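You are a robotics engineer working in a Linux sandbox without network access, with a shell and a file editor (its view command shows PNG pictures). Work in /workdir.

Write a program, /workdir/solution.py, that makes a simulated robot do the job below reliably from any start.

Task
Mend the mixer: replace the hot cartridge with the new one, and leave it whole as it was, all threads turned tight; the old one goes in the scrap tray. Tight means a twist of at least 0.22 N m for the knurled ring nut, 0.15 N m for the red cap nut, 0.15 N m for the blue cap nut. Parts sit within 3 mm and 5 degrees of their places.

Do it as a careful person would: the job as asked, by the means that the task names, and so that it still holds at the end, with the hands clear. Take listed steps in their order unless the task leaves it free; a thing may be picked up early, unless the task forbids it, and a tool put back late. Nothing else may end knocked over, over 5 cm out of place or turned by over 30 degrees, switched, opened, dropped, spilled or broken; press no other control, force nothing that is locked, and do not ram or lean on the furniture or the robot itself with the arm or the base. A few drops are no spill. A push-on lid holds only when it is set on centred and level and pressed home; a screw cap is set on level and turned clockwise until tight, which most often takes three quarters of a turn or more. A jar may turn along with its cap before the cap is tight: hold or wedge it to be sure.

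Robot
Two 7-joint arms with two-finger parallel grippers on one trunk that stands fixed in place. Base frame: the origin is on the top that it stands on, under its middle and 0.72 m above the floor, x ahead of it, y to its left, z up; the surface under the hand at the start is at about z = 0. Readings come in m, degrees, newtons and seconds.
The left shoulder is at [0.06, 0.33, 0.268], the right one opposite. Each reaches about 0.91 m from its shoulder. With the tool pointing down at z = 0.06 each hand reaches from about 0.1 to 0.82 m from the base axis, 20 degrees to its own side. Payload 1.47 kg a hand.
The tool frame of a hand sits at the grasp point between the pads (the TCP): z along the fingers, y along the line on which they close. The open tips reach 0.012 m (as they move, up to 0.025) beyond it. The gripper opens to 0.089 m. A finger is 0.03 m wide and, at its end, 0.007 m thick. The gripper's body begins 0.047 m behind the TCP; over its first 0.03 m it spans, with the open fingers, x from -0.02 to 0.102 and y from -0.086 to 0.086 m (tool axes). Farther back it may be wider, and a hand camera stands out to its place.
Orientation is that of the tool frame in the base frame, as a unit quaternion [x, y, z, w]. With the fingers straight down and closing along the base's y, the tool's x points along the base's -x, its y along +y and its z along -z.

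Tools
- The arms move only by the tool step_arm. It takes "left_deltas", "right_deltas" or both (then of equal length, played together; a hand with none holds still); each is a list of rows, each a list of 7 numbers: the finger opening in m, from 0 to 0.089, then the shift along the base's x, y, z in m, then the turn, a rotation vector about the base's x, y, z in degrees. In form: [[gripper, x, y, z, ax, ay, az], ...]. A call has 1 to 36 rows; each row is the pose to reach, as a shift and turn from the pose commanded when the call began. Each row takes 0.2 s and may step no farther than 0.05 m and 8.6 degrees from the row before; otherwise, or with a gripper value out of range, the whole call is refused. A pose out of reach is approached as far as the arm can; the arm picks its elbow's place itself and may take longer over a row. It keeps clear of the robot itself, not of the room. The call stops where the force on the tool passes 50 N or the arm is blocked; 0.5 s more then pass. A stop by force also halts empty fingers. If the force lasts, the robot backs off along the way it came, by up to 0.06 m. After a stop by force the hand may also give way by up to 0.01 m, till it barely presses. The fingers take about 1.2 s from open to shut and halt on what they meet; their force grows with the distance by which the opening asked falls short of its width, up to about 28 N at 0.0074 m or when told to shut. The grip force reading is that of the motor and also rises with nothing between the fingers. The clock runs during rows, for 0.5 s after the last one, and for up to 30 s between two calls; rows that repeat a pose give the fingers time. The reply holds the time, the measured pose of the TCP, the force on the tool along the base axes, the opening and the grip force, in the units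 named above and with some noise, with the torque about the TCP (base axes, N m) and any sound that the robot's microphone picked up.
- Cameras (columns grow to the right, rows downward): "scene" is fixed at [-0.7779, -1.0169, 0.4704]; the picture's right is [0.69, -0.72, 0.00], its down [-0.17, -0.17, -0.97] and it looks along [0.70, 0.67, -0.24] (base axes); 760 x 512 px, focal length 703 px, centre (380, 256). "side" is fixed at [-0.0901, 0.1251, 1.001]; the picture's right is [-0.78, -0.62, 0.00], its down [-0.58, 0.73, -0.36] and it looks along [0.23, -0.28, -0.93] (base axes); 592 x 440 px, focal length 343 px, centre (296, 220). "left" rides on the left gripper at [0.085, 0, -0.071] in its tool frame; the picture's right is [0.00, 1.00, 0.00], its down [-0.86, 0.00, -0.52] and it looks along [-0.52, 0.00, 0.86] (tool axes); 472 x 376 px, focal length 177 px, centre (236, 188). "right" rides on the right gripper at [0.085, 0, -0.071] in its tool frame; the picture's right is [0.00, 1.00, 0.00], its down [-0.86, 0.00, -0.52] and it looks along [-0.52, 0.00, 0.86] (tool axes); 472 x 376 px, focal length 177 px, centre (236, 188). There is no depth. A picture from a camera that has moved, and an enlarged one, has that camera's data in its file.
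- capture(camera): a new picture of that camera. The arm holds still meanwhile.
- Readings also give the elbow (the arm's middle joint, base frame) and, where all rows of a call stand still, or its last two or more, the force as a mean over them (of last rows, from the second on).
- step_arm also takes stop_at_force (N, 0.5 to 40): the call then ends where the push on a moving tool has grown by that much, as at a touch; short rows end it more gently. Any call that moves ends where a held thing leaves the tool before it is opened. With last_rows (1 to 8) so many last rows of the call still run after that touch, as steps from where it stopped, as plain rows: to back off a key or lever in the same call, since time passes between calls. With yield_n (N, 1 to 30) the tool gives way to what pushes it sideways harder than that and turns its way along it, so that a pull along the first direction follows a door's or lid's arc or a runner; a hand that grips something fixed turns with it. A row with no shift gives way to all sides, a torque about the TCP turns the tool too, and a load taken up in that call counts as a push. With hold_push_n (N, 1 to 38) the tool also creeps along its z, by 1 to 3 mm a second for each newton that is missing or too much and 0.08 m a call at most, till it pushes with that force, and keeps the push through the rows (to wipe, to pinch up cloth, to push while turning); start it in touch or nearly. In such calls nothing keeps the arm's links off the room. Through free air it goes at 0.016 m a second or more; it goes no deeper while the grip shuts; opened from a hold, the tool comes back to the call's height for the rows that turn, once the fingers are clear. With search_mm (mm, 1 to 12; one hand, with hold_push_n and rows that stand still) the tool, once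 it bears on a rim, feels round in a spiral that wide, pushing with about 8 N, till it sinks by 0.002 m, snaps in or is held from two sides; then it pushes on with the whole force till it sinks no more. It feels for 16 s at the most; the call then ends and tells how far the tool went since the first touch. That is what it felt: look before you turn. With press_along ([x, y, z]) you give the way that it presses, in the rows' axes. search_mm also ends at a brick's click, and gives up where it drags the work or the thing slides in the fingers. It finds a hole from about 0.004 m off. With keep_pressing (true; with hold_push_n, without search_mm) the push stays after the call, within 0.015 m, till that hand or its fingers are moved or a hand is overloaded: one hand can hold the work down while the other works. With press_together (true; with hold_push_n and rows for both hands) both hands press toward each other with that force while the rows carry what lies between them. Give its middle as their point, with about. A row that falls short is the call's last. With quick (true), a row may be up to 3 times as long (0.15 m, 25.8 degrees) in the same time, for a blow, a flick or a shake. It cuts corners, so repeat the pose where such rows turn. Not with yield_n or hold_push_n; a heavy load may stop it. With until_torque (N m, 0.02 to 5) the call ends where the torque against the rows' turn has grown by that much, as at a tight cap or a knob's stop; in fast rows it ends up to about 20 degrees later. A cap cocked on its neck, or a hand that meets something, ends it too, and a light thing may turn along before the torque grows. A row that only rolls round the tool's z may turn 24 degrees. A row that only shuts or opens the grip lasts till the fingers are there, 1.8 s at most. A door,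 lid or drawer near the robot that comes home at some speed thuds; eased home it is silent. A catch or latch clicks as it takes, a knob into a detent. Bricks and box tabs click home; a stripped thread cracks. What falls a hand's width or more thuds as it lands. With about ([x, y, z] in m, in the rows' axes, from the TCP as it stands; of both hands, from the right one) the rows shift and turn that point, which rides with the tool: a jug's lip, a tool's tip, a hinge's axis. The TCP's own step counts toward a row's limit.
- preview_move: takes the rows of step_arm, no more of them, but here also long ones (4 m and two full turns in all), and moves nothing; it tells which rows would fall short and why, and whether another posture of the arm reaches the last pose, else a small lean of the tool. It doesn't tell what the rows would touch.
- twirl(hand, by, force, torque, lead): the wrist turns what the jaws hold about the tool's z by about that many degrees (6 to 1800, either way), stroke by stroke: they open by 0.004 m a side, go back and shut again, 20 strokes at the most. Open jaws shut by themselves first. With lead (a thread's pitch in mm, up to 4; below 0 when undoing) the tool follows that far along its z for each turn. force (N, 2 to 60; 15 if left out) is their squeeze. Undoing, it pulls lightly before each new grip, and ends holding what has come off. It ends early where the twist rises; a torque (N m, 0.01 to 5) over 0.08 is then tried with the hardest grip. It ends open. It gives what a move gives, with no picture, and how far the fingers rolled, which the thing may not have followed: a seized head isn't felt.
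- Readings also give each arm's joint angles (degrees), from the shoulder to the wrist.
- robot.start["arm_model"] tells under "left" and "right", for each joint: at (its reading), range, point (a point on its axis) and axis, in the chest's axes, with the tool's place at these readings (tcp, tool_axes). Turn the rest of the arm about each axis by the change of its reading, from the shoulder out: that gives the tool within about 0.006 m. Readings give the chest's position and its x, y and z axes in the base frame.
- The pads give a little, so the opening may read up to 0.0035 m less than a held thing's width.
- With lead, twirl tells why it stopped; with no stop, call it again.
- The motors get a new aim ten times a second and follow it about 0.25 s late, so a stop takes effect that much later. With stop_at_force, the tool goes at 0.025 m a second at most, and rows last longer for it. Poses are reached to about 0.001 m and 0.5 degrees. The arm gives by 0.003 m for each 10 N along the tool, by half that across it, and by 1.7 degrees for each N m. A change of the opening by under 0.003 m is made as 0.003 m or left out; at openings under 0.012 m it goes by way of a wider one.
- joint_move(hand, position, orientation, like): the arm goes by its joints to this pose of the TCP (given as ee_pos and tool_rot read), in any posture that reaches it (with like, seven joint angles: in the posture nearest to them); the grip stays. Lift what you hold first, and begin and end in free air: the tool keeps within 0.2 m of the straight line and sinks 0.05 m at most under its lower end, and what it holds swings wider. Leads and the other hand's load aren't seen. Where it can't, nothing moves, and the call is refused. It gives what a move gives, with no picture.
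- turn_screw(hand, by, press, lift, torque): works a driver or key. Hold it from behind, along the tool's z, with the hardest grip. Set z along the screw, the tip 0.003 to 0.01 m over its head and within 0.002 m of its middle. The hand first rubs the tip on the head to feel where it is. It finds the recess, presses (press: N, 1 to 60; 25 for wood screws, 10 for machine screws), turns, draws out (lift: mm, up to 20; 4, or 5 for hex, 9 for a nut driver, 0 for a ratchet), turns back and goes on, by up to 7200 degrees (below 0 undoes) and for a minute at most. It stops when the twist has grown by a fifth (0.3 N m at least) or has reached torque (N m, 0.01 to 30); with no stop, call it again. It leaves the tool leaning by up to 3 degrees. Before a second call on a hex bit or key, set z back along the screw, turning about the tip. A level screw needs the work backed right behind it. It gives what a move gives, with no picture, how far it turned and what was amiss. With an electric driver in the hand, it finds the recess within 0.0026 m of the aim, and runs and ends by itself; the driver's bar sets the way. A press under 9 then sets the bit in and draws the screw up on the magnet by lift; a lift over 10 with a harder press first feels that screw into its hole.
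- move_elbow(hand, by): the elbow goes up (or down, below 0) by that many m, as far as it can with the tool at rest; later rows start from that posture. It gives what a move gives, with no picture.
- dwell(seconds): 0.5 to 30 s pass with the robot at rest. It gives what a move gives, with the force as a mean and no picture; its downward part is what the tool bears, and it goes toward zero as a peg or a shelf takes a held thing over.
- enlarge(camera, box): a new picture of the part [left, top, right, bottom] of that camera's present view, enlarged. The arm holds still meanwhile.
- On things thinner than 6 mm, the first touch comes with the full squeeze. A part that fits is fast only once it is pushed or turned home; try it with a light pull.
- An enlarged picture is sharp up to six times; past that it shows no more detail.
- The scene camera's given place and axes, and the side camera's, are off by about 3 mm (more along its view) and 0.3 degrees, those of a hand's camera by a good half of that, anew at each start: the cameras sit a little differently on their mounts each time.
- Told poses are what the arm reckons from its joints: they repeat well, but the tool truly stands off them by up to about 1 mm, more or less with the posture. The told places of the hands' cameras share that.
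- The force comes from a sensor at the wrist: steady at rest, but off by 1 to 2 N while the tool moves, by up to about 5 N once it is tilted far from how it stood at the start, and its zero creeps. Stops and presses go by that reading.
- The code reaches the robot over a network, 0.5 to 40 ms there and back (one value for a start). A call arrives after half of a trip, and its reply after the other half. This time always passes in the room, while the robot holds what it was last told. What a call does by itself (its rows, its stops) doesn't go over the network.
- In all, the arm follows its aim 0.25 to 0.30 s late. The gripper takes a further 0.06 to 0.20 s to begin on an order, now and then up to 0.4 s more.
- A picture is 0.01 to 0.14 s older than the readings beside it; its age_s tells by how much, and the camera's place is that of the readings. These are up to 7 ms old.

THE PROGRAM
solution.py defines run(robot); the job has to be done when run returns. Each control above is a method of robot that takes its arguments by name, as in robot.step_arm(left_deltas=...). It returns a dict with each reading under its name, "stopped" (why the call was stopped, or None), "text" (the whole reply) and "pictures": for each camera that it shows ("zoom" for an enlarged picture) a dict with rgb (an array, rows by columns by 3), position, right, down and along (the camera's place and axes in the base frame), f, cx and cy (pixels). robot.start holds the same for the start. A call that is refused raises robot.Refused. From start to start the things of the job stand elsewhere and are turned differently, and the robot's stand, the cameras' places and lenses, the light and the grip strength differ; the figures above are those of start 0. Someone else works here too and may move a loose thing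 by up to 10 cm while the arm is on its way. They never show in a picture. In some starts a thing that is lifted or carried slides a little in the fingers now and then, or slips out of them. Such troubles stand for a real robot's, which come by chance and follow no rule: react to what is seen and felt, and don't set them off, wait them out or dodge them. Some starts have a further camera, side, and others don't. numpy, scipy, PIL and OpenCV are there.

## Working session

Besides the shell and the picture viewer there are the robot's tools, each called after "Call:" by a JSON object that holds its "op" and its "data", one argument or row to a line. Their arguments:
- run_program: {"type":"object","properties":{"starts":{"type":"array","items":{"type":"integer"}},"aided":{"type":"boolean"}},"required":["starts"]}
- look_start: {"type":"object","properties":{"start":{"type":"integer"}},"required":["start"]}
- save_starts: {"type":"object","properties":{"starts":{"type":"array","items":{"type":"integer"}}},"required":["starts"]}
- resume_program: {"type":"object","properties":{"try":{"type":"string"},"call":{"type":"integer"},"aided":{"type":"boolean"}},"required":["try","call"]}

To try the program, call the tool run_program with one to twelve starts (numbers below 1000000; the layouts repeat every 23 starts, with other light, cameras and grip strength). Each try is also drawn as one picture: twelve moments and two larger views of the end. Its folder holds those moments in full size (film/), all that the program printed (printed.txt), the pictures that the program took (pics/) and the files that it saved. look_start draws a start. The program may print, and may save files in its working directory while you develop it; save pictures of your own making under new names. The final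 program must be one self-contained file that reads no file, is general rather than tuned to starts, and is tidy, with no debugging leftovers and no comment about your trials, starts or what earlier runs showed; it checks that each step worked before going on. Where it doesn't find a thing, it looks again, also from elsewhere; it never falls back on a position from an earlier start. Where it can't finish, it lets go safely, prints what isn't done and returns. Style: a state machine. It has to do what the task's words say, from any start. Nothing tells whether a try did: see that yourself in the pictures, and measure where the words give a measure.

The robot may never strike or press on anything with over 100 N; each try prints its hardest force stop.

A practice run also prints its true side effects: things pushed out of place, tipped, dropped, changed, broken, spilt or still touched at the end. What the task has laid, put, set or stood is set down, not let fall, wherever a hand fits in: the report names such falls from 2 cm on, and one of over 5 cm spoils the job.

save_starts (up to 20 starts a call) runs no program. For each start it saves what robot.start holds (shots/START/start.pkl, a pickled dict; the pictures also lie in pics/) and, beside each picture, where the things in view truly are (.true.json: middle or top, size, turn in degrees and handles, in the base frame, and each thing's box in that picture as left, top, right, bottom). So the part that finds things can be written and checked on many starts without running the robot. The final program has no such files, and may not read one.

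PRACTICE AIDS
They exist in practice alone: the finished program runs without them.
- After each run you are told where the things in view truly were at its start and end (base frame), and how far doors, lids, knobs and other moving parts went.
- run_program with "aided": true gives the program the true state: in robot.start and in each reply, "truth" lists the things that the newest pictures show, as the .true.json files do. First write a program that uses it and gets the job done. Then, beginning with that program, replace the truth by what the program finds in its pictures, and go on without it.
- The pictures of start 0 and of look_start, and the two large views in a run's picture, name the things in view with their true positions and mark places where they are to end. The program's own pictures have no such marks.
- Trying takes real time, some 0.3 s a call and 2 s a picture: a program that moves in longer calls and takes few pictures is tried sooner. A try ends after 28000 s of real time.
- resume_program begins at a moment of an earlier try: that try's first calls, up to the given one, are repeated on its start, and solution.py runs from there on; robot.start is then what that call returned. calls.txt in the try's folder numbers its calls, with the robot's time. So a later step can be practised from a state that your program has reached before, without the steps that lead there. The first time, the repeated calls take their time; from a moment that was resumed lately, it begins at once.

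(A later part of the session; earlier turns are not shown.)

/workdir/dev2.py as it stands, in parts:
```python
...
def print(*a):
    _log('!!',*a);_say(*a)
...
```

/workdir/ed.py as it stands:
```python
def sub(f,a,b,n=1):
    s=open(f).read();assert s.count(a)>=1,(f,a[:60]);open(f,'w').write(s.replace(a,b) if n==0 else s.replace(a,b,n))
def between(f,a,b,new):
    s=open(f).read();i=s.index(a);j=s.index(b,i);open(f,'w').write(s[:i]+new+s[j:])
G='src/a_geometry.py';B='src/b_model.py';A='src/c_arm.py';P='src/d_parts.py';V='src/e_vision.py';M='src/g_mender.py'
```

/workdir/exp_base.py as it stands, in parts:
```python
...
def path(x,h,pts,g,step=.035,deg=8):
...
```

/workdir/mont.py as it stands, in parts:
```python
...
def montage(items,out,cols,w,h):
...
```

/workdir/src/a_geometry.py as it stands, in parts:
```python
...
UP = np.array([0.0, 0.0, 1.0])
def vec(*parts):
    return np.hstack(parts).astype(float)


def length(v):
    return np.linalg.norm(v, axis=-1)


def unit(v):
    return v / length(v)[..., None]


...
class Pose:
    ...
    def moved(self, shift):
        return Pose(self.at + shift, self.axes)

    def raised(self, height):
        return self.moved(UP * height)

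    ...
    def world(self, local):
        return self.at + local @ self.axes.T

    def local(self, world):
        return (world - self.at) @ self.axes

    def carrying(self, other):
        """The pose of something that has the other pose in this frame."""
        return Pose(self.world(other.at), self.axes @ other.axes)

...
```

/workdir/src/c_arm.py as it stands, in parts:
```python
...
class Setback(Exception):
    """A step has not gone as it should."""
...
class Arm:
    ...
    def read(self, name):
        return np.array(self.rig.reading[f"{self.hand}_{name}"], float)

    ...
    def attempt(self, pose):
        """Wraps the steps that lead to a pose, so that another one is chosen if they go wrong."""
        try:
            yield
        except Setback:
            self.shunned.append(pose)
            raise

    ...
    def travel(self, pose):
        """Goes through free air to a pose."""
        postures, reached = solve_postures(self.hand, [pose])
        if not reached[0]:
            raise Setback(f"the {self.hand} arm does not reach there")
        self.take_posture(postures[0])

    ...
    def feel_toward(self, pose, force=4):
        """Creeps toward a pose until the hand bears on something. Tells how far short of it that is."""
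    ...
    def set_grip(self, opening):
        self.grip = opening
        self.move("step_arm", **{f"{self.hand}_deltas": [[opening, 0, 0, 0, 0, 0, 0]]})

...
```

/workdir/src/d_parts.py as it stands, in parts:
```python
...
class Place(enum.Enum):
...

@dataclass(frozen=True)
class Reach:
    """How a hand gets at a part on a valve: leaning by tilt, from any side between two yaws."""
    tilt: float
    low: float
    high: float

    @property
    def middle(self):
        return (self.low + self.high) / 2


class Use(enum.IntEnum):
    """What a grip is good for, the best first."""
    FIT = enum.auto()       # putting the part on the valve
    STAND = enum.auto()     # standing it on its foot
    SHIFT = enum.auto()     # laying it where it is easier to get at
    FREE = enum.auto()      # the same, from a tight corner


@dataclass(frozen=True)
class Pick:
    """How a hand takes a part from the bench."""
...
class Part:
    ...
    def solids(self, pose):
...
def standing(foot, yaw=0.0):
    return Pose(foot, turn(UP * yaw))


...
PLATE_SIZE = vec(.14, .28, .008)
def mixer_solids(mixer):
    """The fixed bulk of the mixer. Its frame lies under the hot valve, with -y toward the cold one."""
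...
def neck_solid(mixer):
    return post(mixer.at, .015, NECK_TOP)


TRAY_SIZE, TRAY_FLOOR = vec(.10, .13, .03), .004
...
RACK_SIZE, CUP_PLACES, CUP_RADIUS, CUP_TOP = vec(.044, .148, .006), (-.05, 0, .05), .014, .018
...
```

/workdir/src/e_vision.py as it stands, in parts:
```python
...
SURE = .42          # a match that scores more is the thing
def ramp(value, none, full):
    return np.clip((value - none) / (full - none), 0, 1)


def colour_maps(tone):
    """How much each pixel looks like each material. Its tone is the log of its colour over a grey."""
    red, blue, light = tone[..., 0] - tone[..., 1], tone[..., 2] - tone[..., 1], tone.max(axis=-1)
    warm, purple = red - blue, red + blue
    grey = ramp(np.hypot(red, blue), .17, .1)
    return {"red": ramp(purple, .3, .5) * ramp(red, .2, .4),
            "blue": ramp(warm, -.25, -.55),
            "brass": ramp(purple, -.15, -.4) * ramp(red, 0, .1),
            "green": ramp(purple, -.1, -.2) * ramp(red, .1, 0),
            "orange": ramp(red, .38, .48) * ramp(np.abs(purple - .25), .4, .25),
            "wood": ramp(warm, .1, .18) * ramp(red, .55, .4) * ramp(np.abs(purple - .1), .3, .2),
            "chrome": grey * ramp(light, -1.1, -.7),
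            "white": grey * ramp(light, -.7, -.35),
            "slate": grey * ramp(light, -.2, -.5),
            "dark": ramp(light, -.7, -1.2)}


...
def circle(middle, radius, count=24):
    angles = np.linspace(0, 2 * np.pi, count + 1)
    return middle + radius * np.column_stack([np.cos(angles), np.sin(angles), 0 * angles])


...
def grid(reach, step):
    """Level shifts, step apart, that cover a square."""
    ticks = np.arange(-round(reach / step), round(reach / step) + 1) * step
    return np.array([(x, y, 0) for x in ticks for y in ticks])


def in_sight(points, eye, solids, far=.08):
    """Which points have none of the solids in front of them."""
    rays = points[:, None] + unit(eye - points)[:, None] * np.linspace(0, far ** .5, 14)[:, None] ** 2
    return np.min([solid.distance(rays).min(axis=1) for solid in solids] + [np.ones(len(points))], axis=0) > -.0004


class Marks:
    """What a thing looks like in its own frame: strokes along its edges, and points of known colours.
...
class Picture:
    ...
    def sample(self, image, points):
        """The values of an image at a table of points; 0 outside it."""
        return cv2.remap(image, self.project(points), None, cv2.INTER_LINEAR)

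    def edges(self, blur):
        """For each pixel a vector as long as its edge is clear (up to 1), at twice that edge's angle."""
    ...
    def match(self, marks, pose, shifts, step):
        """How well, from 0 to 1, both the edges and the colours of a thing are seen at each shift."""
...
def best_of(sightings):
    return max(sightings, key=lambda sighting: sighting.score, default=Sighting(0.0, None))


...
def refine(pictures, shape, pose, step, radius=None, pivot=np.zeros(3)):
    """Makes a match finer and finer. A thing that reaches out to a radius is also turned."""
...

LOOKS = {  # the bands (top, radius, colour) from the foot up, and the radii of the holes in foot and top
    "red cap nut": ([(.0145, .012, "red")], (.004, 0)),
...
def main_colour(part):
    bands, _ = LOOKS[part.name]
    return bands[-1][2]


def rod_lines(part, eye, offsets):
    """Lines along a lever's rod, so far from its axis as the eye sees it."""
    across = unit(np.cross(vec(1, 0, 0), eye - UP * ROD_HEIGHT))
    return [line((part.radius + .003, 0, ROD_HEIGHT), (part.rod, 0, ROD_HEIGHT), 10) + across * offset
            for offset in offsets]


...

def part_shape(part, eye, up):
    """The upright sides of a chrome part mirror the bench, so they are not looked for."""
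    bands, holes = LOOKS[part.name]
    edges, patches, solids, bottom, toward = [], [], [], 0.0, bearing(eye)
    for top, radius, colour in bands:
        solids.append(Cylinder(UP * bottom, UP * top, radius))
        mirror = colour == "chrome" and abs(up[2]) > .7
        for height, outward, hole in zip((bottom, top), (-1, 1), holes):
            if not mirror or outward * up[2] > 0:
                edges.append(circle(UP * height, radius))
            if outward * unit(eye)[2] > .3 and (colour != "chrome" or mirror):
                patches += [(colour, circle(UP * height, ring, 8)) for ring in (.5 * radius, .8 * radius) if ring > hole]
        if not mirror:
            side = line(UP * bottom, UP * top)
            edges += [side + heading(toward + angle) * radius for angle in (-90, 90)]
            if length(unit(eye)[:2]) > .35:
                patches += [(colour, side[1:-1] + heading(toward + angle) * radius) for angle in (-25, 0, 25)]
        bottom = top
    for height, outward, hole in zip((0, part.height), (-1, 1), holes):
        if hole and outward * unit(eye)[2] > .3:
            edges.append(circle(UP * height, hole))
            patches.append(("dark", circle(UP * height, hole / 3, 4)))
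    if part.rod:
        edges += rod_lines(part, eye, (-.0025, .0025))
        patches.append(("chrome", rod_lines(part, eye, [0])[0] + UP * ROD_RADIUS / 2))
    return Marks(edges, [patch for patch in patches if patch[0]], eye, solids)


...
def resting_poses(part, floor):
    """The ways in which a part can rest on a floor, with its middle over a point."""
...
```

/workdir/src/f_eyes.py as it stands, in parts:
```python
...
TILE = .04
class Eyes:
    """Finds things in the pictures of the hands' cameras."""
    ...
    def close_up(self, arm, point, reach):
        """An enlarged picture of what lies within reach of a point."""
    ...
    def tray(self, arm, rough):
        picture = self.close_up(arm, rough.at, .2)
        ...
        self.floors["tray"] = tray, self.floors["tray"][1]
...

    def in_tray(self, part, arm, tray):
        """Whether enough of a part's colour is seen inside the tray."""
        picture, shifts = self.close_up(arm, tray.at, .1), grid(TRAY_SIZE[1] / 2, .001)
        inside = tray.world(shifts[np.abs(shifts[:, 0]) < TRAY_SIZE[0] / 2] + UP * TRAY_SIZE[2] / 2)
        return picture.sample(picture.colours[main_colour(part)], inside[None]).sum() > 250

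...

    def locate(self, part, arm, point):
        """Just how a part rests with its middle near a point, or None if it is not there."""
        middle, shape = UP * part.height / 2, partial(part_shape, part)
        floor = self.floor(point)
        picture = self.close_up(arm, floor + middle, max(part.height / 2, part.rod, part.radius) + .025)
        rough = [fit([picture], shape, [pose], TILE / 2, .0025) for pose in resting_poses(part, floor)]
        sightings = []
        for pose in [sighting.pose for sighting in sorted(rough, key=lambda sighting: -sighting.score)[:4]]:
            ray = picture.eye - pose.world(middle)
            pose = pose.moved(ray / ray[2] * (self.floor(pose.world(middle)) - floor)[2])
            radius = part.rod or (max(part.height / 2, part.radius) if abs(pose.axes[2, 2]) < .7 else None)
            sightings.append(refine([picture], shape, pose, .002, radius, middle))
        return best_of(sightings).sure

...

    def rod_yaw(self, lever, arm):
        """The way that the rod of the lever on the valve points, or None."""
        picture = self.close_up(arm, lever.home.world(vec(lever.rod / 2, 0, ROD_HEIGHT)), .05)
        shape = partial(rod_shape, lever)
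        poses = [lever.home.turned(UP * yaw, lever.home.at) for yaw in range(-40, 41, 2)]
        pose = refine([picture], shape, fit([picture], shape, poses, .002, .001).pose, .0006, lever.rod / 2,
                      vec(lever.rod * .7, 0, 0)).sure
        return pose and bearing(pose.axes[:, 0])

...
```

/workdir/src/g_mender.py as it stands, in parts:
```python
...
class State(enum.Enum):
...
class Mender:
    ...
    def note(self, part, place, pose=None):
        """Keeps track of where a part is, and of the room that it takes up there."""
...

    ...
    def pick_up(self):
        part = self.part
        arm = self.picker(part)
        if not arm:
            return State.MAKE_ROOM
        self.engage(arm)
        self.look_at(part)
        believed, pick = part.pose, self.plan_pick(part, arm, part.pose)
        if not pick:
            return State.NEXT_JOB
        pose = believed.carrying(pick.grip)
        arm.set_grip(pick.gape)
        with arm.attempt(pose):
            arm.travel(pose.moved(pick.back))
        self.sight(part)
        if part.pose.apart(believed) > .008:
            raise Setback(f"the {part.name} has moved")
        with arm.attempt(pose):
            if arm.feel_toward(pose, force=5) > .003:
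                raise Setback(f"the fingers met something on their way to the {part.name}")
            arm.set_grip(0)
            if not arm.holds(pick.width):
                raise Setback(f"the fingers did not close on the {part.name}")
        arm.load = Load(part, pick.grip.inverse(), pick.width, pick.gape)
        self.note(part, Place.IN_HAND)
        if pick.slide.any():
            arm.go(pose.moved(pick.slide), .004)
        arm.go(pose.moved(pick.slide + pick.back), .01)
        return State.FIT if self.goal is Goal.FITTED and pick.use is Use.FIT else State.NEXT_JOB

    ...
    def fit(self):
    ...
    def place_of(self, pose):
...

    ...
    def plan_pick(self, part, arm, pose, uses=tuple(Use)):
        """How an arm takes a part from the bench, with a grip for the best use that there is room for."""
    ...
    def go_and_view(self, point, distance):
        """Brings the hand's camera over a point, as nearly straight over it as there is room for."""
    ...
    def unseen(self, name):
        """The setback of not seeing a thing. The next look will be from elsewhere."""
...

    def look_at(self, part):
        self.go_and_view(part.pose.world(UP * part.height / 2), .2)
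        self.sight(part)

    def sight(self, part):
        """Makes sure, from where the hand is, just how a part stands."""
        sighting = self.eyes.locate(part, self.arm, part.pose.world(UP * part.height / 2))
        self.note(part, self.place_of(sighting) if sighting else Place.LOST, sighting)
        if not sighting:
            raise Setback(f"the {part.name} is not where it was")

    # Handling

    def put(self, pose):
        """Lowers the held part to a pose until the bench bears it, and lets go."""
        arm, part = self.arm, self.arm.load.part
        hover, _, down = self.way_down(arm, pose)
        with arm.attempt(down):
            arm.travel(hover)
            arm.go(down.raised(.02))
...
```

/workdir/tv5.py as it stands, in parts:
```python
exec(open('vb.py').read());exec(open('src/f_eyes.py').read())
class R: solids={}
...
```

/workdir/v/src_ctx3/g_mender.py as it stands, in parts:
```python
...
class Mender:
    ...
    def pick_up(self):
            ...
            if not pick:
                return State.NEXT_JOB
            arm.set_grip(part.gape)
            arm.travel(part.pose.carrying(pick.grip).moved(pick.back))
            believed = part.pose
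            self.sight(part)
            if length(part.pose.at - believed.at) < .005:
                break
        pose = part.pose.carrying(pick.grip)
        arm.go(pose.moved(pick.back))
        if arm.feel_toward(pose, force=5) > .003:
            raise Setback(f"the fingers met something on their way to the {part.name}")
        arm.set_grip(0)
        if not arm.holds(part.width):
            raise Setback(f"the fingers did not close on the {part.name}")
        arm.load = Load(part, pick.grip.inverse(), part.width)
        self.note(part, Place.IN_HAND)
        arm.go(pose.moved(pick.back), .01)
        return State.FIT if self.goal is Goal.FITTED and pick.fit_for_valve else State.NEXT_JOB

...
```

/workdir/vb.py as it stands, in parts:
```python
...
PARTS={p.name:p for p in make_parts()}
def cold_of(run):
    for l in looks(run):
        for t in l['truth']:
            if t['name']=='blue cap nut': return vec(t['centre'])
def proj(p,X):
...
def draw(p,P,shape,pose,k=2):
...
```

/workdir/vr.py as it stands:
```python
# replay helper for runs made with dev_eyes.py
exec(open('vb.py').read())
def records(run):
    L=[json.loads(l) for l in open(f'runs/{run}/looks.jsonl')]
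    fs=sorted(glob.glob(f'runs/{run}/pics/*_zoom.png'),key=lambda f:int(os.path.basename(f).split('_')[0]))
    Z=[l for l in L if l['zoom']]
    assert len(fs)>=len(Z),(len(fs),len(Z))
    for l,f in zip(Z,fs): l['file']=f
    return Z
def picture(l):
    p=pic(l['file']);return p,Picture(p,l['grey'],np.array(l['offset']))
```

View /workdir/v/a.png

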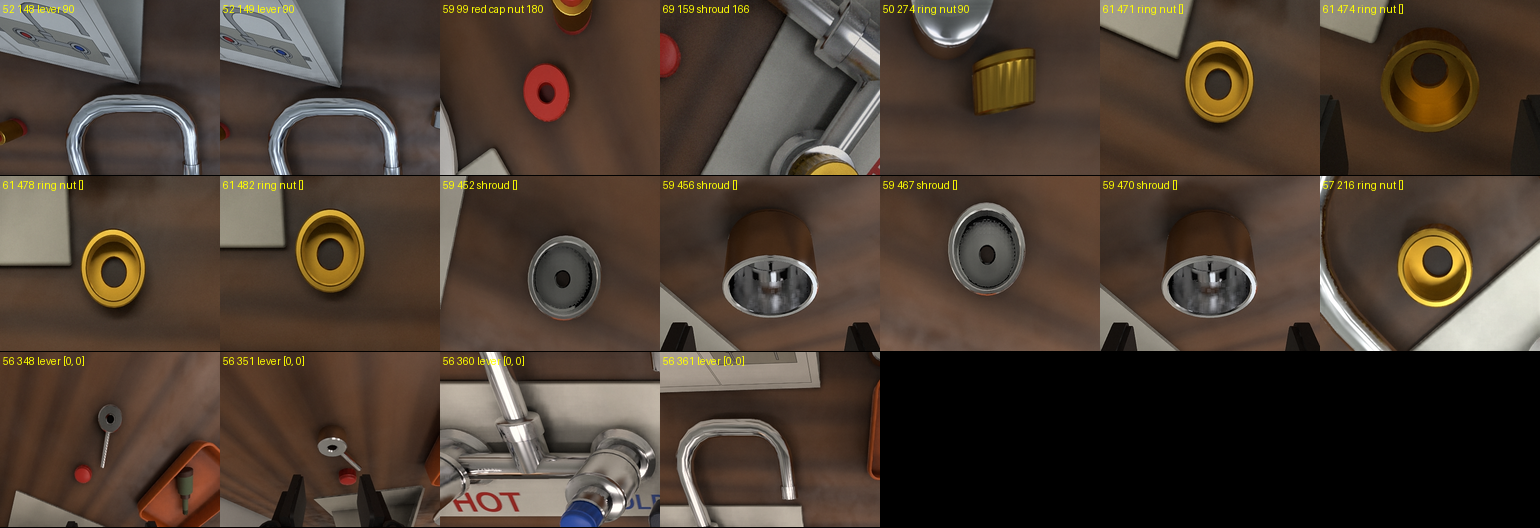

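```bash
cd /workdir && cat > t7.py <<'E'
exec(open('vr.py').read())
ims=[]
def prof(P,c,z,rs):
    out=[]
    for r in rs:
        out.append(P.match(Marks([circle(vec(0,0,0),r,36)],[('dark',circle(UP*0,0,1))]),standing(vec(c[:2],z)),np.zeros((1,3)),.0003))
    return out
def escore(P,pose,r,reach=.001,step=.0002):
    P.colours['all']=np.ones_like(P.colours['dark'])
    s=fit([P],lambda e,u:Marks([circle(vec(0,0,0),r,36)],[('all',circle(UP*0,0,1))]),[pose],reach,step);return s.score**2,s.pose
for run,n,ns,h in (('030_start61','ring nut',(471,474,478),.026),('030_start57','ring nut',(216,),.026),('030_start59','shroud',(452,456,467),.036),('030_start59','red cap nut',(99,),.016)):
    for l in records(run):
        if l['n'] in ns:
            p,P=picture(l);R=PARTS[n].radius
            d=np.array(p['along'])+np.array(p['right'])*(236-p['cx'])/p['f']+np.array(p['down'])*(188-p['cy'])/p['f'];c=P.eye+d*(h/2-P.eye[2])/d[2]
            _,q=escore(P,standing(vec(c[:2],h)),R-.001,.025,.001);_,q=escore(P,q,R-.0003,.002,.0002)
            rs=np.arange(.003,R+.0015,.0003);sc=np.array([escore(P,q,r,.0004)[0] for r in rs])
            pk=[(round(r*1000,1),round(float(s),2)) for r,s,a,b in zip(rs[1:],sc[1:],sc,sc[2:]) if s>a and s>=b and s>.3]
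            hole={'ring nut':.0077,'shroud':.0047}.get(n,.004)
            dz=[(round(float(escore(P,q.raised(-z),r,.0004)[0]),2),round(z,3),round(r,4)) for z in np.arange(0,h,.001) for r in hole+np.arange(-.0009,.001,.0003)]
            print(n,l['n'],q.at,'slant %.0f'%np.degrees(np.arccos(unit(P.eye-q.at)[2])),[(float(a),b) for a,b in pk],[tuple(map(float,x)) for x in sorted(dz)[-2:]])
E
python3 t7.py
```

```text
ring nut 471 [0.139 0.016 0.026] slant 2 [(7.2, 0.64), (14.1, 0.42), (15.6, 0.6), (16.5, 0.64), (18.6, 0.72), (19.2, 0.63)] [(0.83, 0.022, 0.0083), (0.84, 0.007, 0.0077)]
ring nut 474 [0.14  0.017 0.026] slant 21 [(15.6, 0.63), (16.5, 0.5), (19.2, 0.64)] [(0.65, 0.021, 0.0083), (0.65, 0.025, 0.0077)]
ring nut 478 [0.139 0.016 0.026] slant 4 [(6.9, 0.4), (7.8, 0.39), (15.6, 0.62), (16.2, 0.68), (18.6, 0.8)] [(0.83, 0.015, 0.008), (0.84, 0.025, 0.0083)]
ring nut 216 [0.163 0.097 0.026] slant 12 [(15.6, 0.68), (16.2, 0.69), (18.6, 0.72), (19.2, 0.62)] [(0.85, 0.023, 0.0083), (0.86, 0.024, 0.0083)]
shroud 452 [ 0.465 -0.08   0.036] slant 3 [(19.2, 0.72), (20.1, 0.64), (22.5, 0.68)] [(0.67, 0.035, 0.0056), (0.68, 0.034, 0.0056)]
shroud 456 [ 0.467 -0.082  0.036] slant 50 [(18.9, 0.45), (19.8, 0.49), (21.6, 0.42), (22.2, 0.67)] [(0.2, 0.007, 0.0056), (0.22, 0.006, 0.0056)]
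shroud 467 [ 0.465 -0.08   0.036] slant 3 [(4.2, 0.45), (16.5, 0.31), (17.1, 0.39), (19.2, 0.74), (19.8, 0.54), (22.5, 0.66)] [(0.72, 0.029, 0.0056), (0.72, 0.03, 0.0056)]
red cap nut 99 [0.175 0.294 0.016] slant 7 [(4.2, 0.73), (5.1, 0.55), (11.1, 0.49), (12.0, 0.6)] [(0.7, 0.0, 0.0043), (0.75, 0.001, 0.0043)]
```

```bash
cd /workdir && for s in 52 56 63; do grep '^@' runs/030_start$s/log.txt | tail -1; done; cat > t7.py <<'E'
from ed import *
F='src/f_eyes.py'
between(V,"LOOKS = {","def rod_lines",'''@dataclass(frozen=True)
class Look:
    bands: list                 # (top, radius, colour), from the foot up
    holes: tuple = (0, 0)       # the radii of the holes in its foot and its top
    inner: tuple = ()           # the radius and the height of a hole that is seen through its open foot

    @property
    def colour(self):
        return self.bands[-1][2]


LOOKS = {
    "red cap nut": Look([(.0145, .012, "red")], (.0044, 0)),
    "lever": Look([(.0175, .014, "chrome")], (.0045, .0045)),
    "shroud": Look([(.0325, .023, "chrome")], (.0195, .0047), (.0056, .033)),
    "ring nut": Look([(.0255, .019, "brass")], (.0158, .0077), (.0083, .023)),
    "old cartridge": Look([(.008, .01, None), (.037, .01, "green"), (.047, .007, None), (.078, .004, "green")]),
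    "new cartridge": Look([(.008, .01, "red"), (.037, .01, "brass"), (.047, .007, "red"), (.078, .004, "brass")]),
}


''')
sub(V,"    bands, holes = LOOKS[part.name]\n","    look = LOOKS[part.name]\n")
sub(V,"for top, radius, colour in bands:","for top, radius, colour in look.bands:")
sub(V,"zip((bottom, top), (-1, 1), holes)","zip((bottom, top), (-1, 1), look.holes)")
sub(V,"                patches += [(colour, circle(UP * height, ring, 8)) for ring in (.5 * radius, .8 * radius) if ring > hole]\n",
"""                rings = [(hole + radius) / 2] + [ring for ring in (.25 * radius, .8 * radius) if ring > hole]
                patches += [(colour, circle(UP * height, ring, 8)) for ring in rings]
""")
between(V,"    for height, outward, hole in zip((0, part.height)","    if part.rod:\n        edges +=",'''    for rim in hole_rims(part, eye):
        edges.append(rim)
        if np.ptp(rim[:, 0]) < part.radius:
            patches.append(("dark", (rim[::6] + 2 * rim[1:].mean(axis=0)) / 3))
''')
sub(V,"def part_shape(part, eye, up):",'''def hole_rims(part, eye):
    """The rims of the holes that the eye sees, all drawn on the end that faces it."""
    look, from_top = LOOKS[part.name], int(eye[2] > 0)
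    if abs(unit(eye)[2]) < .3 or not look.holes[from_top]:
        return []
    rims = [circle(UP * part.height * from_top, look.holes[from_top])]
    if look.inner and not from_top:
        radius, height = look.inner
        rims.append(eye + (circle(UP * height, radius) - eye) * eye[2] / (eye[2] - height))
    return [rim for rim in rims if length(rim[:, :2]).max() < look.holes[from_top] + .0001]


def part_shape(part, eye, up):''')
sub(V,'"chrome": grey * ramp(light, -1.1, -.7)','"chrome": grey * ramp(light, -1.4, -.9)')
sub(F,"main_colour(part)","LOOKS[part.name].colour",0)
between(F,"    def locate(self","    def rod_yaw(",'''    def part_picture(self, part, arm, middle):
        return self.close_up(arm, middle, max(part.height / 2, part.rod, part.radius) + .025)

    def locate(self, part, arm, point):
        """The best sighting of a part that rests with its middle near a point, and not behind anything."""
        middle, shape, floor = UP * part.height / 2, partial(part_shape, part), self.floor(point)
        picture = self.part_picture(part, arm, floor + middle)
        rough = [fit([picture], shape, [pose], TILE / 2, .0025) for pose in resting_poses(part, floor)]
        upright = [sighting for sighting in rough if not part.rod and abs(sighting.pose.axes[2, 2]) > .7]
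        sightings = []
        for sighting in upright + sorted(rough[len(upright):], key=lambda sighting: -sighting.score)[:4]:
            pose, ray = sighting.pose, picture.eye - sighting.pose.world(middle)
            pose = pose.moved(ray / ray[2] * (self.floor(pose.world(middle)) - floor)[2])
            radius = part.rod or (max(part.height / 2, part.radius) if abs(pose.axes[2, 2]) < .7 else None)
            sightings.append(refine([picture], shape, pose, .002, radius, middle))
        middles = np.array([sighting.pose.world(middle) for sighting in sightings])
        return best_of(compress(sightings, in_sight(middles, picture.eye, self.screens("mixer", "neck", "leaflet"), .15)))

    def screens(self, *names):
        return [solid for name in names for solid in self.rig.solids[name]]

    def still_there(self, part, arm):
        """Whether a part is where it was last seen, as far as the fingers let the camera see it."""
        picture = self.part_picture(part, arm, part.pose.world(UP * part.height / 2))
        sighting = refine([picture], partial(part_shape, part), part.pose, .003)
        return sighting.score > SURE * .6 and sighting.pose.apart(part.pose) < .008

    def spot(self, part, arm, point, reach):
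        """Looks for a part within reach of a point. Tells its pose, or None."""
        picture, shape = self.close_up(arm, point * (1, 1, 0), reach), partial(part_shape, part)
        colour, tiles = picture.colours[LOOKS[part.name].colour], grid(reach, TILE) + vec(point[:2], part.radius)
        tiles = tiles[in_sight(tiles, picture.eye, self.screens("leaflet", "walls"), .3)]
        tiles = tiles[picture.sample(colour, tiles[:, None] + grid(TILE, .002)).max(axis=1) > .7]
        rough = [fit([picture], shape, resting_poses(part, self.floor(tile)), TILE / 2, .004) for tile in tiles]
        tried, best = [], best_of([])
        for sighting in sorted(rough, key=lambda sighting: -sighting.score):
            middle = sighting.pose.world(UP * part.height / 2)
            if sighting.score < SURE / 6 or len(tried) == 5 or best.score > 1.4 * SURE:
                break
            apart = all(length((middle - other)[:2]) > TILE / 2 for other in tried)
            if apart and in_sight(middle[None], picture.eye, self.screens("mixer", "neck"), .15)[0]:
                tried.append(middle)
                best = best_of([best, self.locate(part, arm, middle)])
        return best.sure

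''')
between(M,"        believed, pick = part.pose","        pose = believed",'''        pick = self.plan_pick(part, arm, part.pose)
        if not pick:
            return State.NEXT_JOB
''')
between(M,"        pose = believed","            if arm.feel_toward(pose, force=5)",'''        pose = part.pose.carrying(pick.grip)
        arm.set_grip(pick.gape)
        with arm.attempt(pose):
            arm.travel(pose.moved(pick.back))
            if not self.eyes.still_there(part, arm):
                raise Setback(f"the {part.name} has moved")
''')
between(M,"    def look_at(self, part):","    # Handling",'''    def look_at(self, part):
        """Makes sure just how a part stands."""
        middle = part.pose.world(UP * part.height / 2)
        self.go_and_view(middle, .2)
        pose = self.eyes.locate(part, self.arm, middle).sure
        self.note(part, self.place_of(pose) if pose else Place.LOST, pose)
        if not pose:
            raise self.unseen(part.name)

''')
E
python3 t7.py; cat > tv6.py <<'E'
# replays every locate picture
exec(open('vr.py').read());exec(open('src/f_eyes.py').read())
class R: solids={}
import re
want=sys.argv[1:] 
for run in sorted(os.path.basename(r) for r in glob.glob('runs/029_*')+glob.glob('runs/03[0-9]_*')):
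    if want and not any(w in run for w in want): continue
    log=open(f'runs/{run}/log.txt').read();Z=records(run)
    cold=next(t['centre'] for l in Z for t in l['truth'] if t['name']=='blue cap nut');m=standing(vec(cold[0],cold[1]+.15,0))
    T={t['name']:t for l in Z[:12] for t in l['truth']};tray=standing(vec(.235,cold[1]-.225,0))
    R.solids=dict(mixer=mixer_solids(m),neck=[neck_solid(m)],leaflet=[])
    e=Eyes(R);e.floors={'p':(m.moved(vec(0,-.075,0)),PLATE_SIZE),'t':(tray,vec(TRAY_SIZE[:2],TRAY_FLOOR)),'r':(tray.moved(vec(0,.6,0)),RACK_SIZE)}
    last=None
    for l in Z:
        if not l['tag'].startswith('locate'): continue
        part=PARTS[l['tag'][7:]];p,P=picture(l);e.close_up=lambda *a:P
        d=np.array(p['along'])+np.array(p['right'])*(236-p['cx'])/p['f']+np.array(p['down'])*(188-p['cy'])/p['f'];c=P.eye+d*(part.height/2-P.eye[2])/d[2]
        ts=[t for t in l['truth'] if t['name']==NAMES[part.name] and t['centre'][2]<.06 and length((c-t['centre'])[:2])<.05]
        key=(part.name,tuple((c*50).round()),round(unit(P.eye-c)[2],1))
        if key==last: continue
        last=key;s=e.locate(part,None,c)
        ref=s.pose and s.pose.world(vec(.022 if part.rod else 0,0,part.height/2))
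        err=ts and s.pose and round(1000*length(ref-ts[0]['centre']),1);tilt=s.pose and round(np.degrees(np.arccos(np.clip(s.pose.axes[2,2],-1,1))))
        print(run[-2:],l['n'],part.name.replace(' ','_'),'slant %.0f dist %.2f score %.2f'%(np.degrees(np.arccos(unit(P.eye-c)[2])),length(P.eye-c),s.score),'tilt',tilt,'true',ts[0]['tilt'] if ts else None,'err',err or 0,flush=True)
E
(python3 tv6.py 029 start52 start53 start54 > a.log &  python3 tv6.py start56 start57 start58 start59 start60 start61 start62 start63 start69 > b.log; wait); cat a.log b.log | awk '{bad=($9<.5||$11!=$13||$15>4)} $13!="None"&&bad{print "POS",$0} $13=="None"&&$9>.36{print "UNK",$0}'; cat a.log b.log | wc -l
```

```text
@ withdraw lever call 444 t=848.4 cpu=61
@ withdraw lever call 412 t=835.5 cpu=66
@ withdraw ring nut call 375 t=674.1 cpu=44
POS 48 360 lever slant 48 dist 0.15 score 0.72 tilt 0 true 0 err 4.1
POS 51 270 shroud slant 32 dist 0.16 score 0.59 tilt 180 true 0 err 2.7
POS 64 58 new_cartridge slant 10 dist 0.15 score 0.49 tilt 90 true 90 err 1.8
UNK 52 400 lever slant 30 dist 0.34 score 0.37 tilt 0 true None err 0
UNK 52 407 lever slant 30 dist 0.34 score 0.39 tilt 0 true None err 0
UNK 52 412 lever slant 30 dist 0.34 score 0.39 tilt 0 true None err 0
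UNK 52 418 lever slant 29 dist 0.33 score 0.40 tilt 0 true None err 0
UNK 52 424 lever slant 30 dist 0.34 score 0.37 tilt 0 true None err 0
UNK 52 432 lever slant 2 dist 0.29 score 0.48 tilt 0 true None err 0
UNK 52 436 lever slant 30 dist 0.34 score 0.38 tilt 0 true None err 0
UNK 52 441 lever slant 29 dist 0.33 score 0.38 tilt 0 true None err 0
POS 53 42 new_cartridge slant 60 dist 0.31 score 0.39 tilt 90 true 90 err 1.7
POS 53 43 new_cartridge slant 58 dist 0.29 score 0.26 tilt 90 true 90 err 32.7
POS 53 44 new_cartridge slant 62 dist 0.32 score 0.32 tilt 90 true 90 err 5.2
POS 53 45 new_cartridge slant 56 dist 0.27 score 0.26 tilt 90 true 90 err 32.6
POS 53 53 new_cartridge slant 58 dist 0.29 score 0.37 tilt 90 true 90 err 2.0
POS 53 54 new_cartridge slant 57 dist 0.28 score 0.27 tilt 90 true 90 err 32.7
POS 53 55 new_cartridge slant 54 dist 0.26 score 0.38 tilt 90 true 90 err 1.8
POS 53 56 new_cartridge slant 58 dist 0.29 score 0.26 tilt 90 true 90 err 32.9
POS 53 61 new_cartridge slant 44 dist 0.22 score 0.27 tilt 90 true 90 err 31.3
POS 53 62 new_cartridge slant 48 dist 0.23 score 0.25 tilt 90 true 90 err 31.0
POS 53 63 new_cartridge slant 43 dist 0.21 score 0.27 tilt 90 true 90 err 46.1
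POS 53 67 new_cartridge slant 29 dist 0.30 score 0.40 tilt 90 true 90 err 1.5
POS 53 68 new_cartridge slant 31 dist 0.30 score 0.39 tilt 90 true 90 err 32.1
POS 54 256 new_cartridge slant 11 dist 0.27 score 0.53 tilt 90 true 90 err 4.5
POS 54 264 new_cartridge slant 8 dist 0.26 score 0.48 tilt 90 true 90 err 3.6
POS 54 276 new_cartridge slant 8 dist 0.26 score 0.48 tilt 90 true 90 err 3.9
POS 54 281 shroud slant 23 dist 0.31 score 0.14 tilt 180 true 0 err 29.7
POS 54 288 new_cartridge slant 8 dist 0.26 score 0.47 tilt 90 true 90 err 3.9
POS 54 292 shroud slant 23 dist 0.31 score 0.15 tilt 180 true 0 err 29.2
POS 54 300 new_cartridge slant 8 dist 0.26 score 0.44 tilt 90 true 90 err 3.1
POS 54 312 new_cartridge slant 2 dist 0.26 score 0.36 tilt 90 true 90 err 34.4
POS 54 313 new_cartridge slant 9 dist 0.26 score 0.46 tilt 90 true 90 err 3.8
UNK 56 361 lever slant 17 dist 0.30 score 0.38 tilt 0 true None err 0
UNK 56 362 lever slant 34 dist 0.35 score 0.38 tilt 0 true None err 0
POS 56 375 red_cap_nut slant 9 dist 0.29 score 0.45 tilt 0 true 0 err 4.0
POS 56 381 red_cap_nut slant 9 dist 0.29 score 0.43 tilt 90 true 0 err 5.9
POS 56 387 red_cap_nut slant 9 dist 0.29 score 0.43 tilt 90 true 0 err 6.9
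POS 56 393 red_cap_nut slant 9 dist 0.29 score 0.45 tilt 90 true 0 err 6.9
POS 56 399 red_cap_nut slant 9 dist 0.29 score 0.43 tilt 90 true 0 err 6.9
POS 56 405 red_cap_nut slant 9 dist 0.29 score 0.43 tilt 0 true 0 err 4.3
POS 56 411 red_cap_nut slant 9 dist 0.29 score 0.44 tilt 90 true 0 err 6.9
UNK 57 216 ring_nut slant 11 dist 0.29 score 0.58 tilt 0 true None err 0
POS 59 99 red_cap_nut slant 7 dist 0.29 score 0.73 tilt 0 true 180 err 0.8
POS 59 290 ring_nut slant 20 dist 0.30 score 0.41 tilt 0 true 0 err 4.8
UNK 59 371 shroud slant 19 dist 0.30 score 0.72 tilt 180 true None err 0
UNK 59 373 shroud slant 31 dist 0.33 score 0.39 tilt 90 true None err 0
UNK 59 374 shroud slant 15 dist 0.29 score 0.72 tilt 180 true None err 0
UNK 59 376 shroud slant 1 dist 0.20 score 0.70 tilt 0 true None err 0
UNK 59 379 shroud slant 44 dist 0.15 score 0.59 tilt 180 true None err 0
UNK 59 392 shroud slant 0 dist 0.28 score 0.80 tilt 180 true None err 0
UNK 59 397 shroud slant 45 dist 0.16 score 0.58 tilt 180 true None err 0
UNK 59 408 shroud slant 1 dist 0.20 score 0.71 tilt 0 true None err 0
UNK 59 411 shroud slant 45 dist 0.16 score 0.60 tilt 180 true None err 0
UNK 59 424 shroud slant 0 dist 0.28 score 0.80 tilt 180 true None err 0
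UNK 59 430 shroud slant 45 dist 0.15 score 0.53 tilt 180 true None err 0
UNK 59 435 shroud slant 0 dist 0.28 score 0.76 tilt 180 true None err 0
UNK 59 440 shroud slant 45 dist 0.15 score 0.57 tilt 180 true None err 0
UNK 59 452 shroud slant 1 dist 0.20 score 0.72 tilt 0 true None err 0
UNK 59 456 shroud slant 45 dist 0.15 score 0.58 tilt 180 true None err 0
UNK 59 467 shroud slant 1 dist 0.20 score 0.68 tilt 180 true None err 0
UNK 59 470 shroud slant 45 dist 0.16 score 0.57 tilt 180 true None err 0
UNK 59 482 shroud slant 1 dist 0.20 score 0.76 tilt 180 true None err 0
UNK 59 486 shroud slant 45 dist 0.15 score 0.57 tilt 180 true None err 0
POS 61 46 new_cartridge slant 4 dist 0.17 score 0.64 tilt 90 true 90 err 4.5
UNK 61 186 lever slant 32 dist 0.34 score 0.43 tilt 0 true None err 0
UNK 61 246 ring_nut slant 11 dist 0.29 score 0.47 tilt 0 true None err 0
UNK 61 248 new_cartridge slant 14 dist 0.27 score 0.69 tilt 0 true None err 0
POS 61 282 old_cartridge slant 4 dist 0.26 score 0.45 tilt 90 true 90 err 8.5
UNK 61 320 new_cartridge slant 0 dist 0.20 score 0.76 tilt 0 true None err 0
UNK 61 323 new_cartridge slant 28 dist 0.18 score 0.71 tilt 0 true None err 0
UNK 61 339 new_cartridge slant 17 dist 0.27 score 0.66 tilt 90 true None err 0
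UNK 61 341 ring_nut slant 30 dist 0.33 score 0.67 tilt 180 true None err 0
UNK 61 345 new_cartridge slant 4 dist 0.17 score 0.73 tilt 90 true None err 0
UNK 61 356 new_cartridge slant 1 dist 0.26 score 0.45 tilt 90 true None err 0
UNK 61 359 ring_nut slant 12 dist 0.29 score 0.40 tilt 90 true None err 0
UNK 61 360 ring_nut slant 7 dist 0.29 score 0.42 tilt 90 true None err 0
UNK 61 364 new_cartridge slant 3 dist 0.17 score 0.72 tilt 90 true None err 0
UNK 61 367 new_cartridge slant 31 dist 0.13 score 0.65 tilt 90 true None err 0
UNK 61 378 new_cartridge slant 4 dist 0.17 score 0.73 tilt 90 true None err 0
UNK 61 384 new_cartridge slant 11 dist 0.14 score 0.72 tilt 90 true None err 0
UNK 61 395 new_cartridge slant 3 dist 0.17 score 0.68 tilt 90 true None err 0
UNK 61 400 new_cartridge slant 4 dist 0.14 score 0.72 tilt 90 true None err 0
UNK 61 416 new_cartridge slant 29 dist 0.18 score 0.70 tilt 0 true None err 0
UNK 61 437 ring_nut slant 1 dist 0.21 score 0.48 tilt 90 true None err 0
UNK 61 448 ring_nut slant 1 dist 0.21 score 0.47 tilt 90 true None err 0
UNK 61 451 ring_nut slant 21 dist 0.17 score 0.61 tilt 180 true None err 0
UNK 61 457 lever slant 30 dist 0.33 score 0.44 tilt 0 true None err 0
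UNK 61 461 ring_nut slant 21 dist 0.31 score 0.67 tilt 180 true None err 0
UNK 61 465 ring_nut slant 1 dist 0.20 score 0.47 tilt 90 true None err 0
UNK 61 474 ring_nut slant 21 dist 0.17 score 0.57 tilt 180 true None err 0
UNK 61 478 ring_nut slant 5 dist 0.29 score 0.46 tilt 90 true None err 0
UNK 61 482 ring_nut slant 1 dist 0.21 score 0.45 tilt 90 true None err 0
UNK 61 493 ring_nut slant 1 dist 0.21 score 0.45 tilt 90 true None err 0
UNK 61 509 ring_nut slant 1 dist 0.21 score 0.46 tilt 90 true None err 0
UNK 61 512 ring_nut slant 21 dist 0.17 score 0.54 tilt 180 true None err 0
UNK 61 516 ring_nut slant 3 dist 0.29 score 0.47 tilt 90 true None err 0
UNK 61 518 lever slant 22 dist 0.31 score 0.76 tilt 0 true None err 0
UNK 61 522 ring_nut slant 1 dist 0.21 score 0.46 tilt 90 true None err 0
POS 69 17 new_cartridge slant 47 dist 0.64 score 0.71 tilt 0 true 0 err 4.8
POS 69 39 new_cartridge slant 16 dist 0.27 score 0.35 tilt 0 true 90 err 53.9
POS 69 47 new_cartridge slant 78 dist 0.15 score 0.49 tilt 90 true 90 err 10.9
POS 69 64 new_cartridge slant 78 dist 0.15 score 0.53 tilt 90 true 90 err 8.6
UNK 69 159 shroud slant 8 dist 0.28 score 0.44 tilt 90 true None err 0
POS 69 228 old_cartridge slant 42 dist 0.21 score 0.27 tilt 90 true 90 err 35.4
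POS 69 229 old_cartridge slant 38 dist 0.19 score 0.50 tilt 90 true 90 err 6.3
POS 69 233 old_cartridge slant 5 dist 0.26 score 0.36 tilt 0 true 90 err 36.4
POS 69 238 old_cartridge slant 6 dist 0.26 score 0.41 tilt 90 true 90 err 2.7
POS 69 239 old_cartridge slant 7 dist 0.26 score 0.41 tilt 90 true 90 err 1.6
POS 69 246 old_cartridge slant 3 dist 0.26 score 0.36 tilt 0 true 90 err 35.8
POS 69 247 old_cartridge slant 7 dist 0.26 score 0.41 tilt 90 true 90 err 1.3
POS 69 248 old_cartridge slant 6 dist 0.26 score 0.42 tilt 90 true 90 err 1.3
POS 69 252 old_cartridge slant 3 dist 0.26 score 0.38 tilt 0 true 90 err 35.8
POS 69 253 old_cartridge slant 7 dist 0.26 score 0.41 tilt 90 true 90 err 1.7
POS 69 254 old_cartridge slant 5 dist 0.26 score 0.39 tilt 0 true 90 err 36.4
POS 69 261 old_cartridge slant 3 dist 0.26 score 0.37 tilt 0 true 90 err 35.7
POS 69 266 old_cartridge slant 7 dist 0.26 score 0.41 tilt 90 true 90 err 1.5
POS 69 267 old_cartridge slant 5 dist 0.26 score 0.39 tilt 0 true 90 err 35.8
POS 69 274 old_cartridge slant 3 dist 0.26 score 0.36 tilt 0 true 90 err 35.8
POS 69 275 old_cartridge slant 7 dist 0.26 score 0.41 tilt 90 true 90 err 1.5
POS 69 276 old_cartridge slant 5 dist 0.26 score 0.37 tilt 0 true 90 err 36.0
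477
```

```bash
cd /workdir && cat > t7.py <<'E'
exec(open('vr.py').read())
ims=[]
for run,n,k in (('030_start61','ring nut',437),('030_start57','ring nut',216),('030_start59','ring nut',290),('029_start48','ring nut',0),('030_start59','shroud',376),('030_start59','shroud',452),('029_start51','shroud',270),('029_start48','shroud',0),('030_start59','red cap nut',99),('030_start56','red cap nut',375),('029_start48','red cap nut',0)):
    l=next(l for l in records(run) if l['n']>=k and l['tag']=='locate '+n);part=PARTS[n];p,P=picture(l);sh=partial(part_shape,part)
    d=np.array(p['along'])+np.array(p['right'])*(236-p['cx'])/p['f']+np.array(p['down'])*(188-p['cy'])/p['f'];c=P.eye+d*(part.height/2-P.eye[2])/d[2]
    o=[]
    for pose in resting_poses(part,vec(c[:2],0))[:2]:
        s=refine([P],sh,fit([P],sh,[pose],.02,.0025).pose,.002);m=sh(s.pose.local(P.eye),s.pose.axes[2])
        col={c_:round(float(P.sample(P.colours[c_],s.pose.world(q)[None]).mean()),2) for c_,q in m.patches.items()}
        li={c_:round(float(P.sample(P.tone.max(-1),s.pose.world(q)[None]).mean()),2) for c_,q in m.patches.items()}
        o.append(f"{s.score:.2f} e{s.score**2/np.exp(np.mean(np.log(np.maximum(list(col.values()),.01)))):.2f} {col} {list(li.values())}")
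    print(run[-2:],k,n,' | '.join(o));ims.append((draw(p,P,sh,s.pose,1),f'{k} {n}'))
montage(ims,'v/a.png',6,260,208)
E
python3 t7.py
```

```text
61 437 ring nut 0.33 e0.21 {'brass': 1.0, 'dark': 0.27} [0.49, -0.72] | 0.26 e0.17 {'brass': 0.67, 'dark': 0.24} [0.24, -0.71]
57 216 ring nut 0.58 e0.46 {'brass': 1.0, 'dark': 0.52} [-0.13, -0.96] | 0.54 e0.53 {'brass': 0.87, 'dark': 0.35} [0.26, -0.87]
59 290 ring nut 0.41 e0.18 {'brass': 0.89, 'dark': 1.0} [-0.1, -2.63] | 0.19 e0.10 {'brass': 0.44, 'dark': 0.31} [-0.74, -0.75]
48 0 ring nut 0.63 e0.40 {'brass': 1.0, 'dark': 1.0} [0.14, -2.22] | 0.50 e0.25 {'brass': 1.0, 'dark': 1.0} [-0.05, -2.08]
59 376 shroud 0.70 e0.54 {'chrome': 0.83, 'dark': 1.0} [-0.86, -1.36] | 0.66 e0.43 {'chrome': 1.0, 'dark': 1.0} [-0.2, -1.35]
59 452 shroud 0.72 e0.54 {'chrome': 0.89, 'dark': 1.0} [-0.72, -1.52] | 0.67 e0.46 {'chrome': 0.98, 'dark': 1.0} [-0.29, -1.5]
51 270 shroud 0.49 e0.40 {'chrome': 0.93, 'dark': 0.38} [0.15, -0.89] | 0.59 e0.35 {'chrome': 1.0} [0.13]
48 0 shroud 0.79 e0.62 {'chrome': 1.0, 'dark': 1.0} [-0.07, -2.55] | 0.52 e0.27 {'chrome': 1.0, 'dark': 1.0} [-0.09, -2.55]
59 99 red cap nut 0.73 e0.53 {'red': 1.0} [-0.15] | 0.51 e0.47 {'red': 1.0, 'dark': 0.3} [0.24, -0.85]
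56 375 red cap nut 0.45 e0.23 {'red': 0.89} [0.11] | 0.14 e0.25 {'red': 0.67, 'dark': 0.0} [0.02, 0.17]
48 0 red cap nut 0.67 e0.45 {'red': 1.0} [-0.06] | 0.17 e0.29 {'red': 1.0, 'dark': 0.0} [-0.07, -0.06]
```

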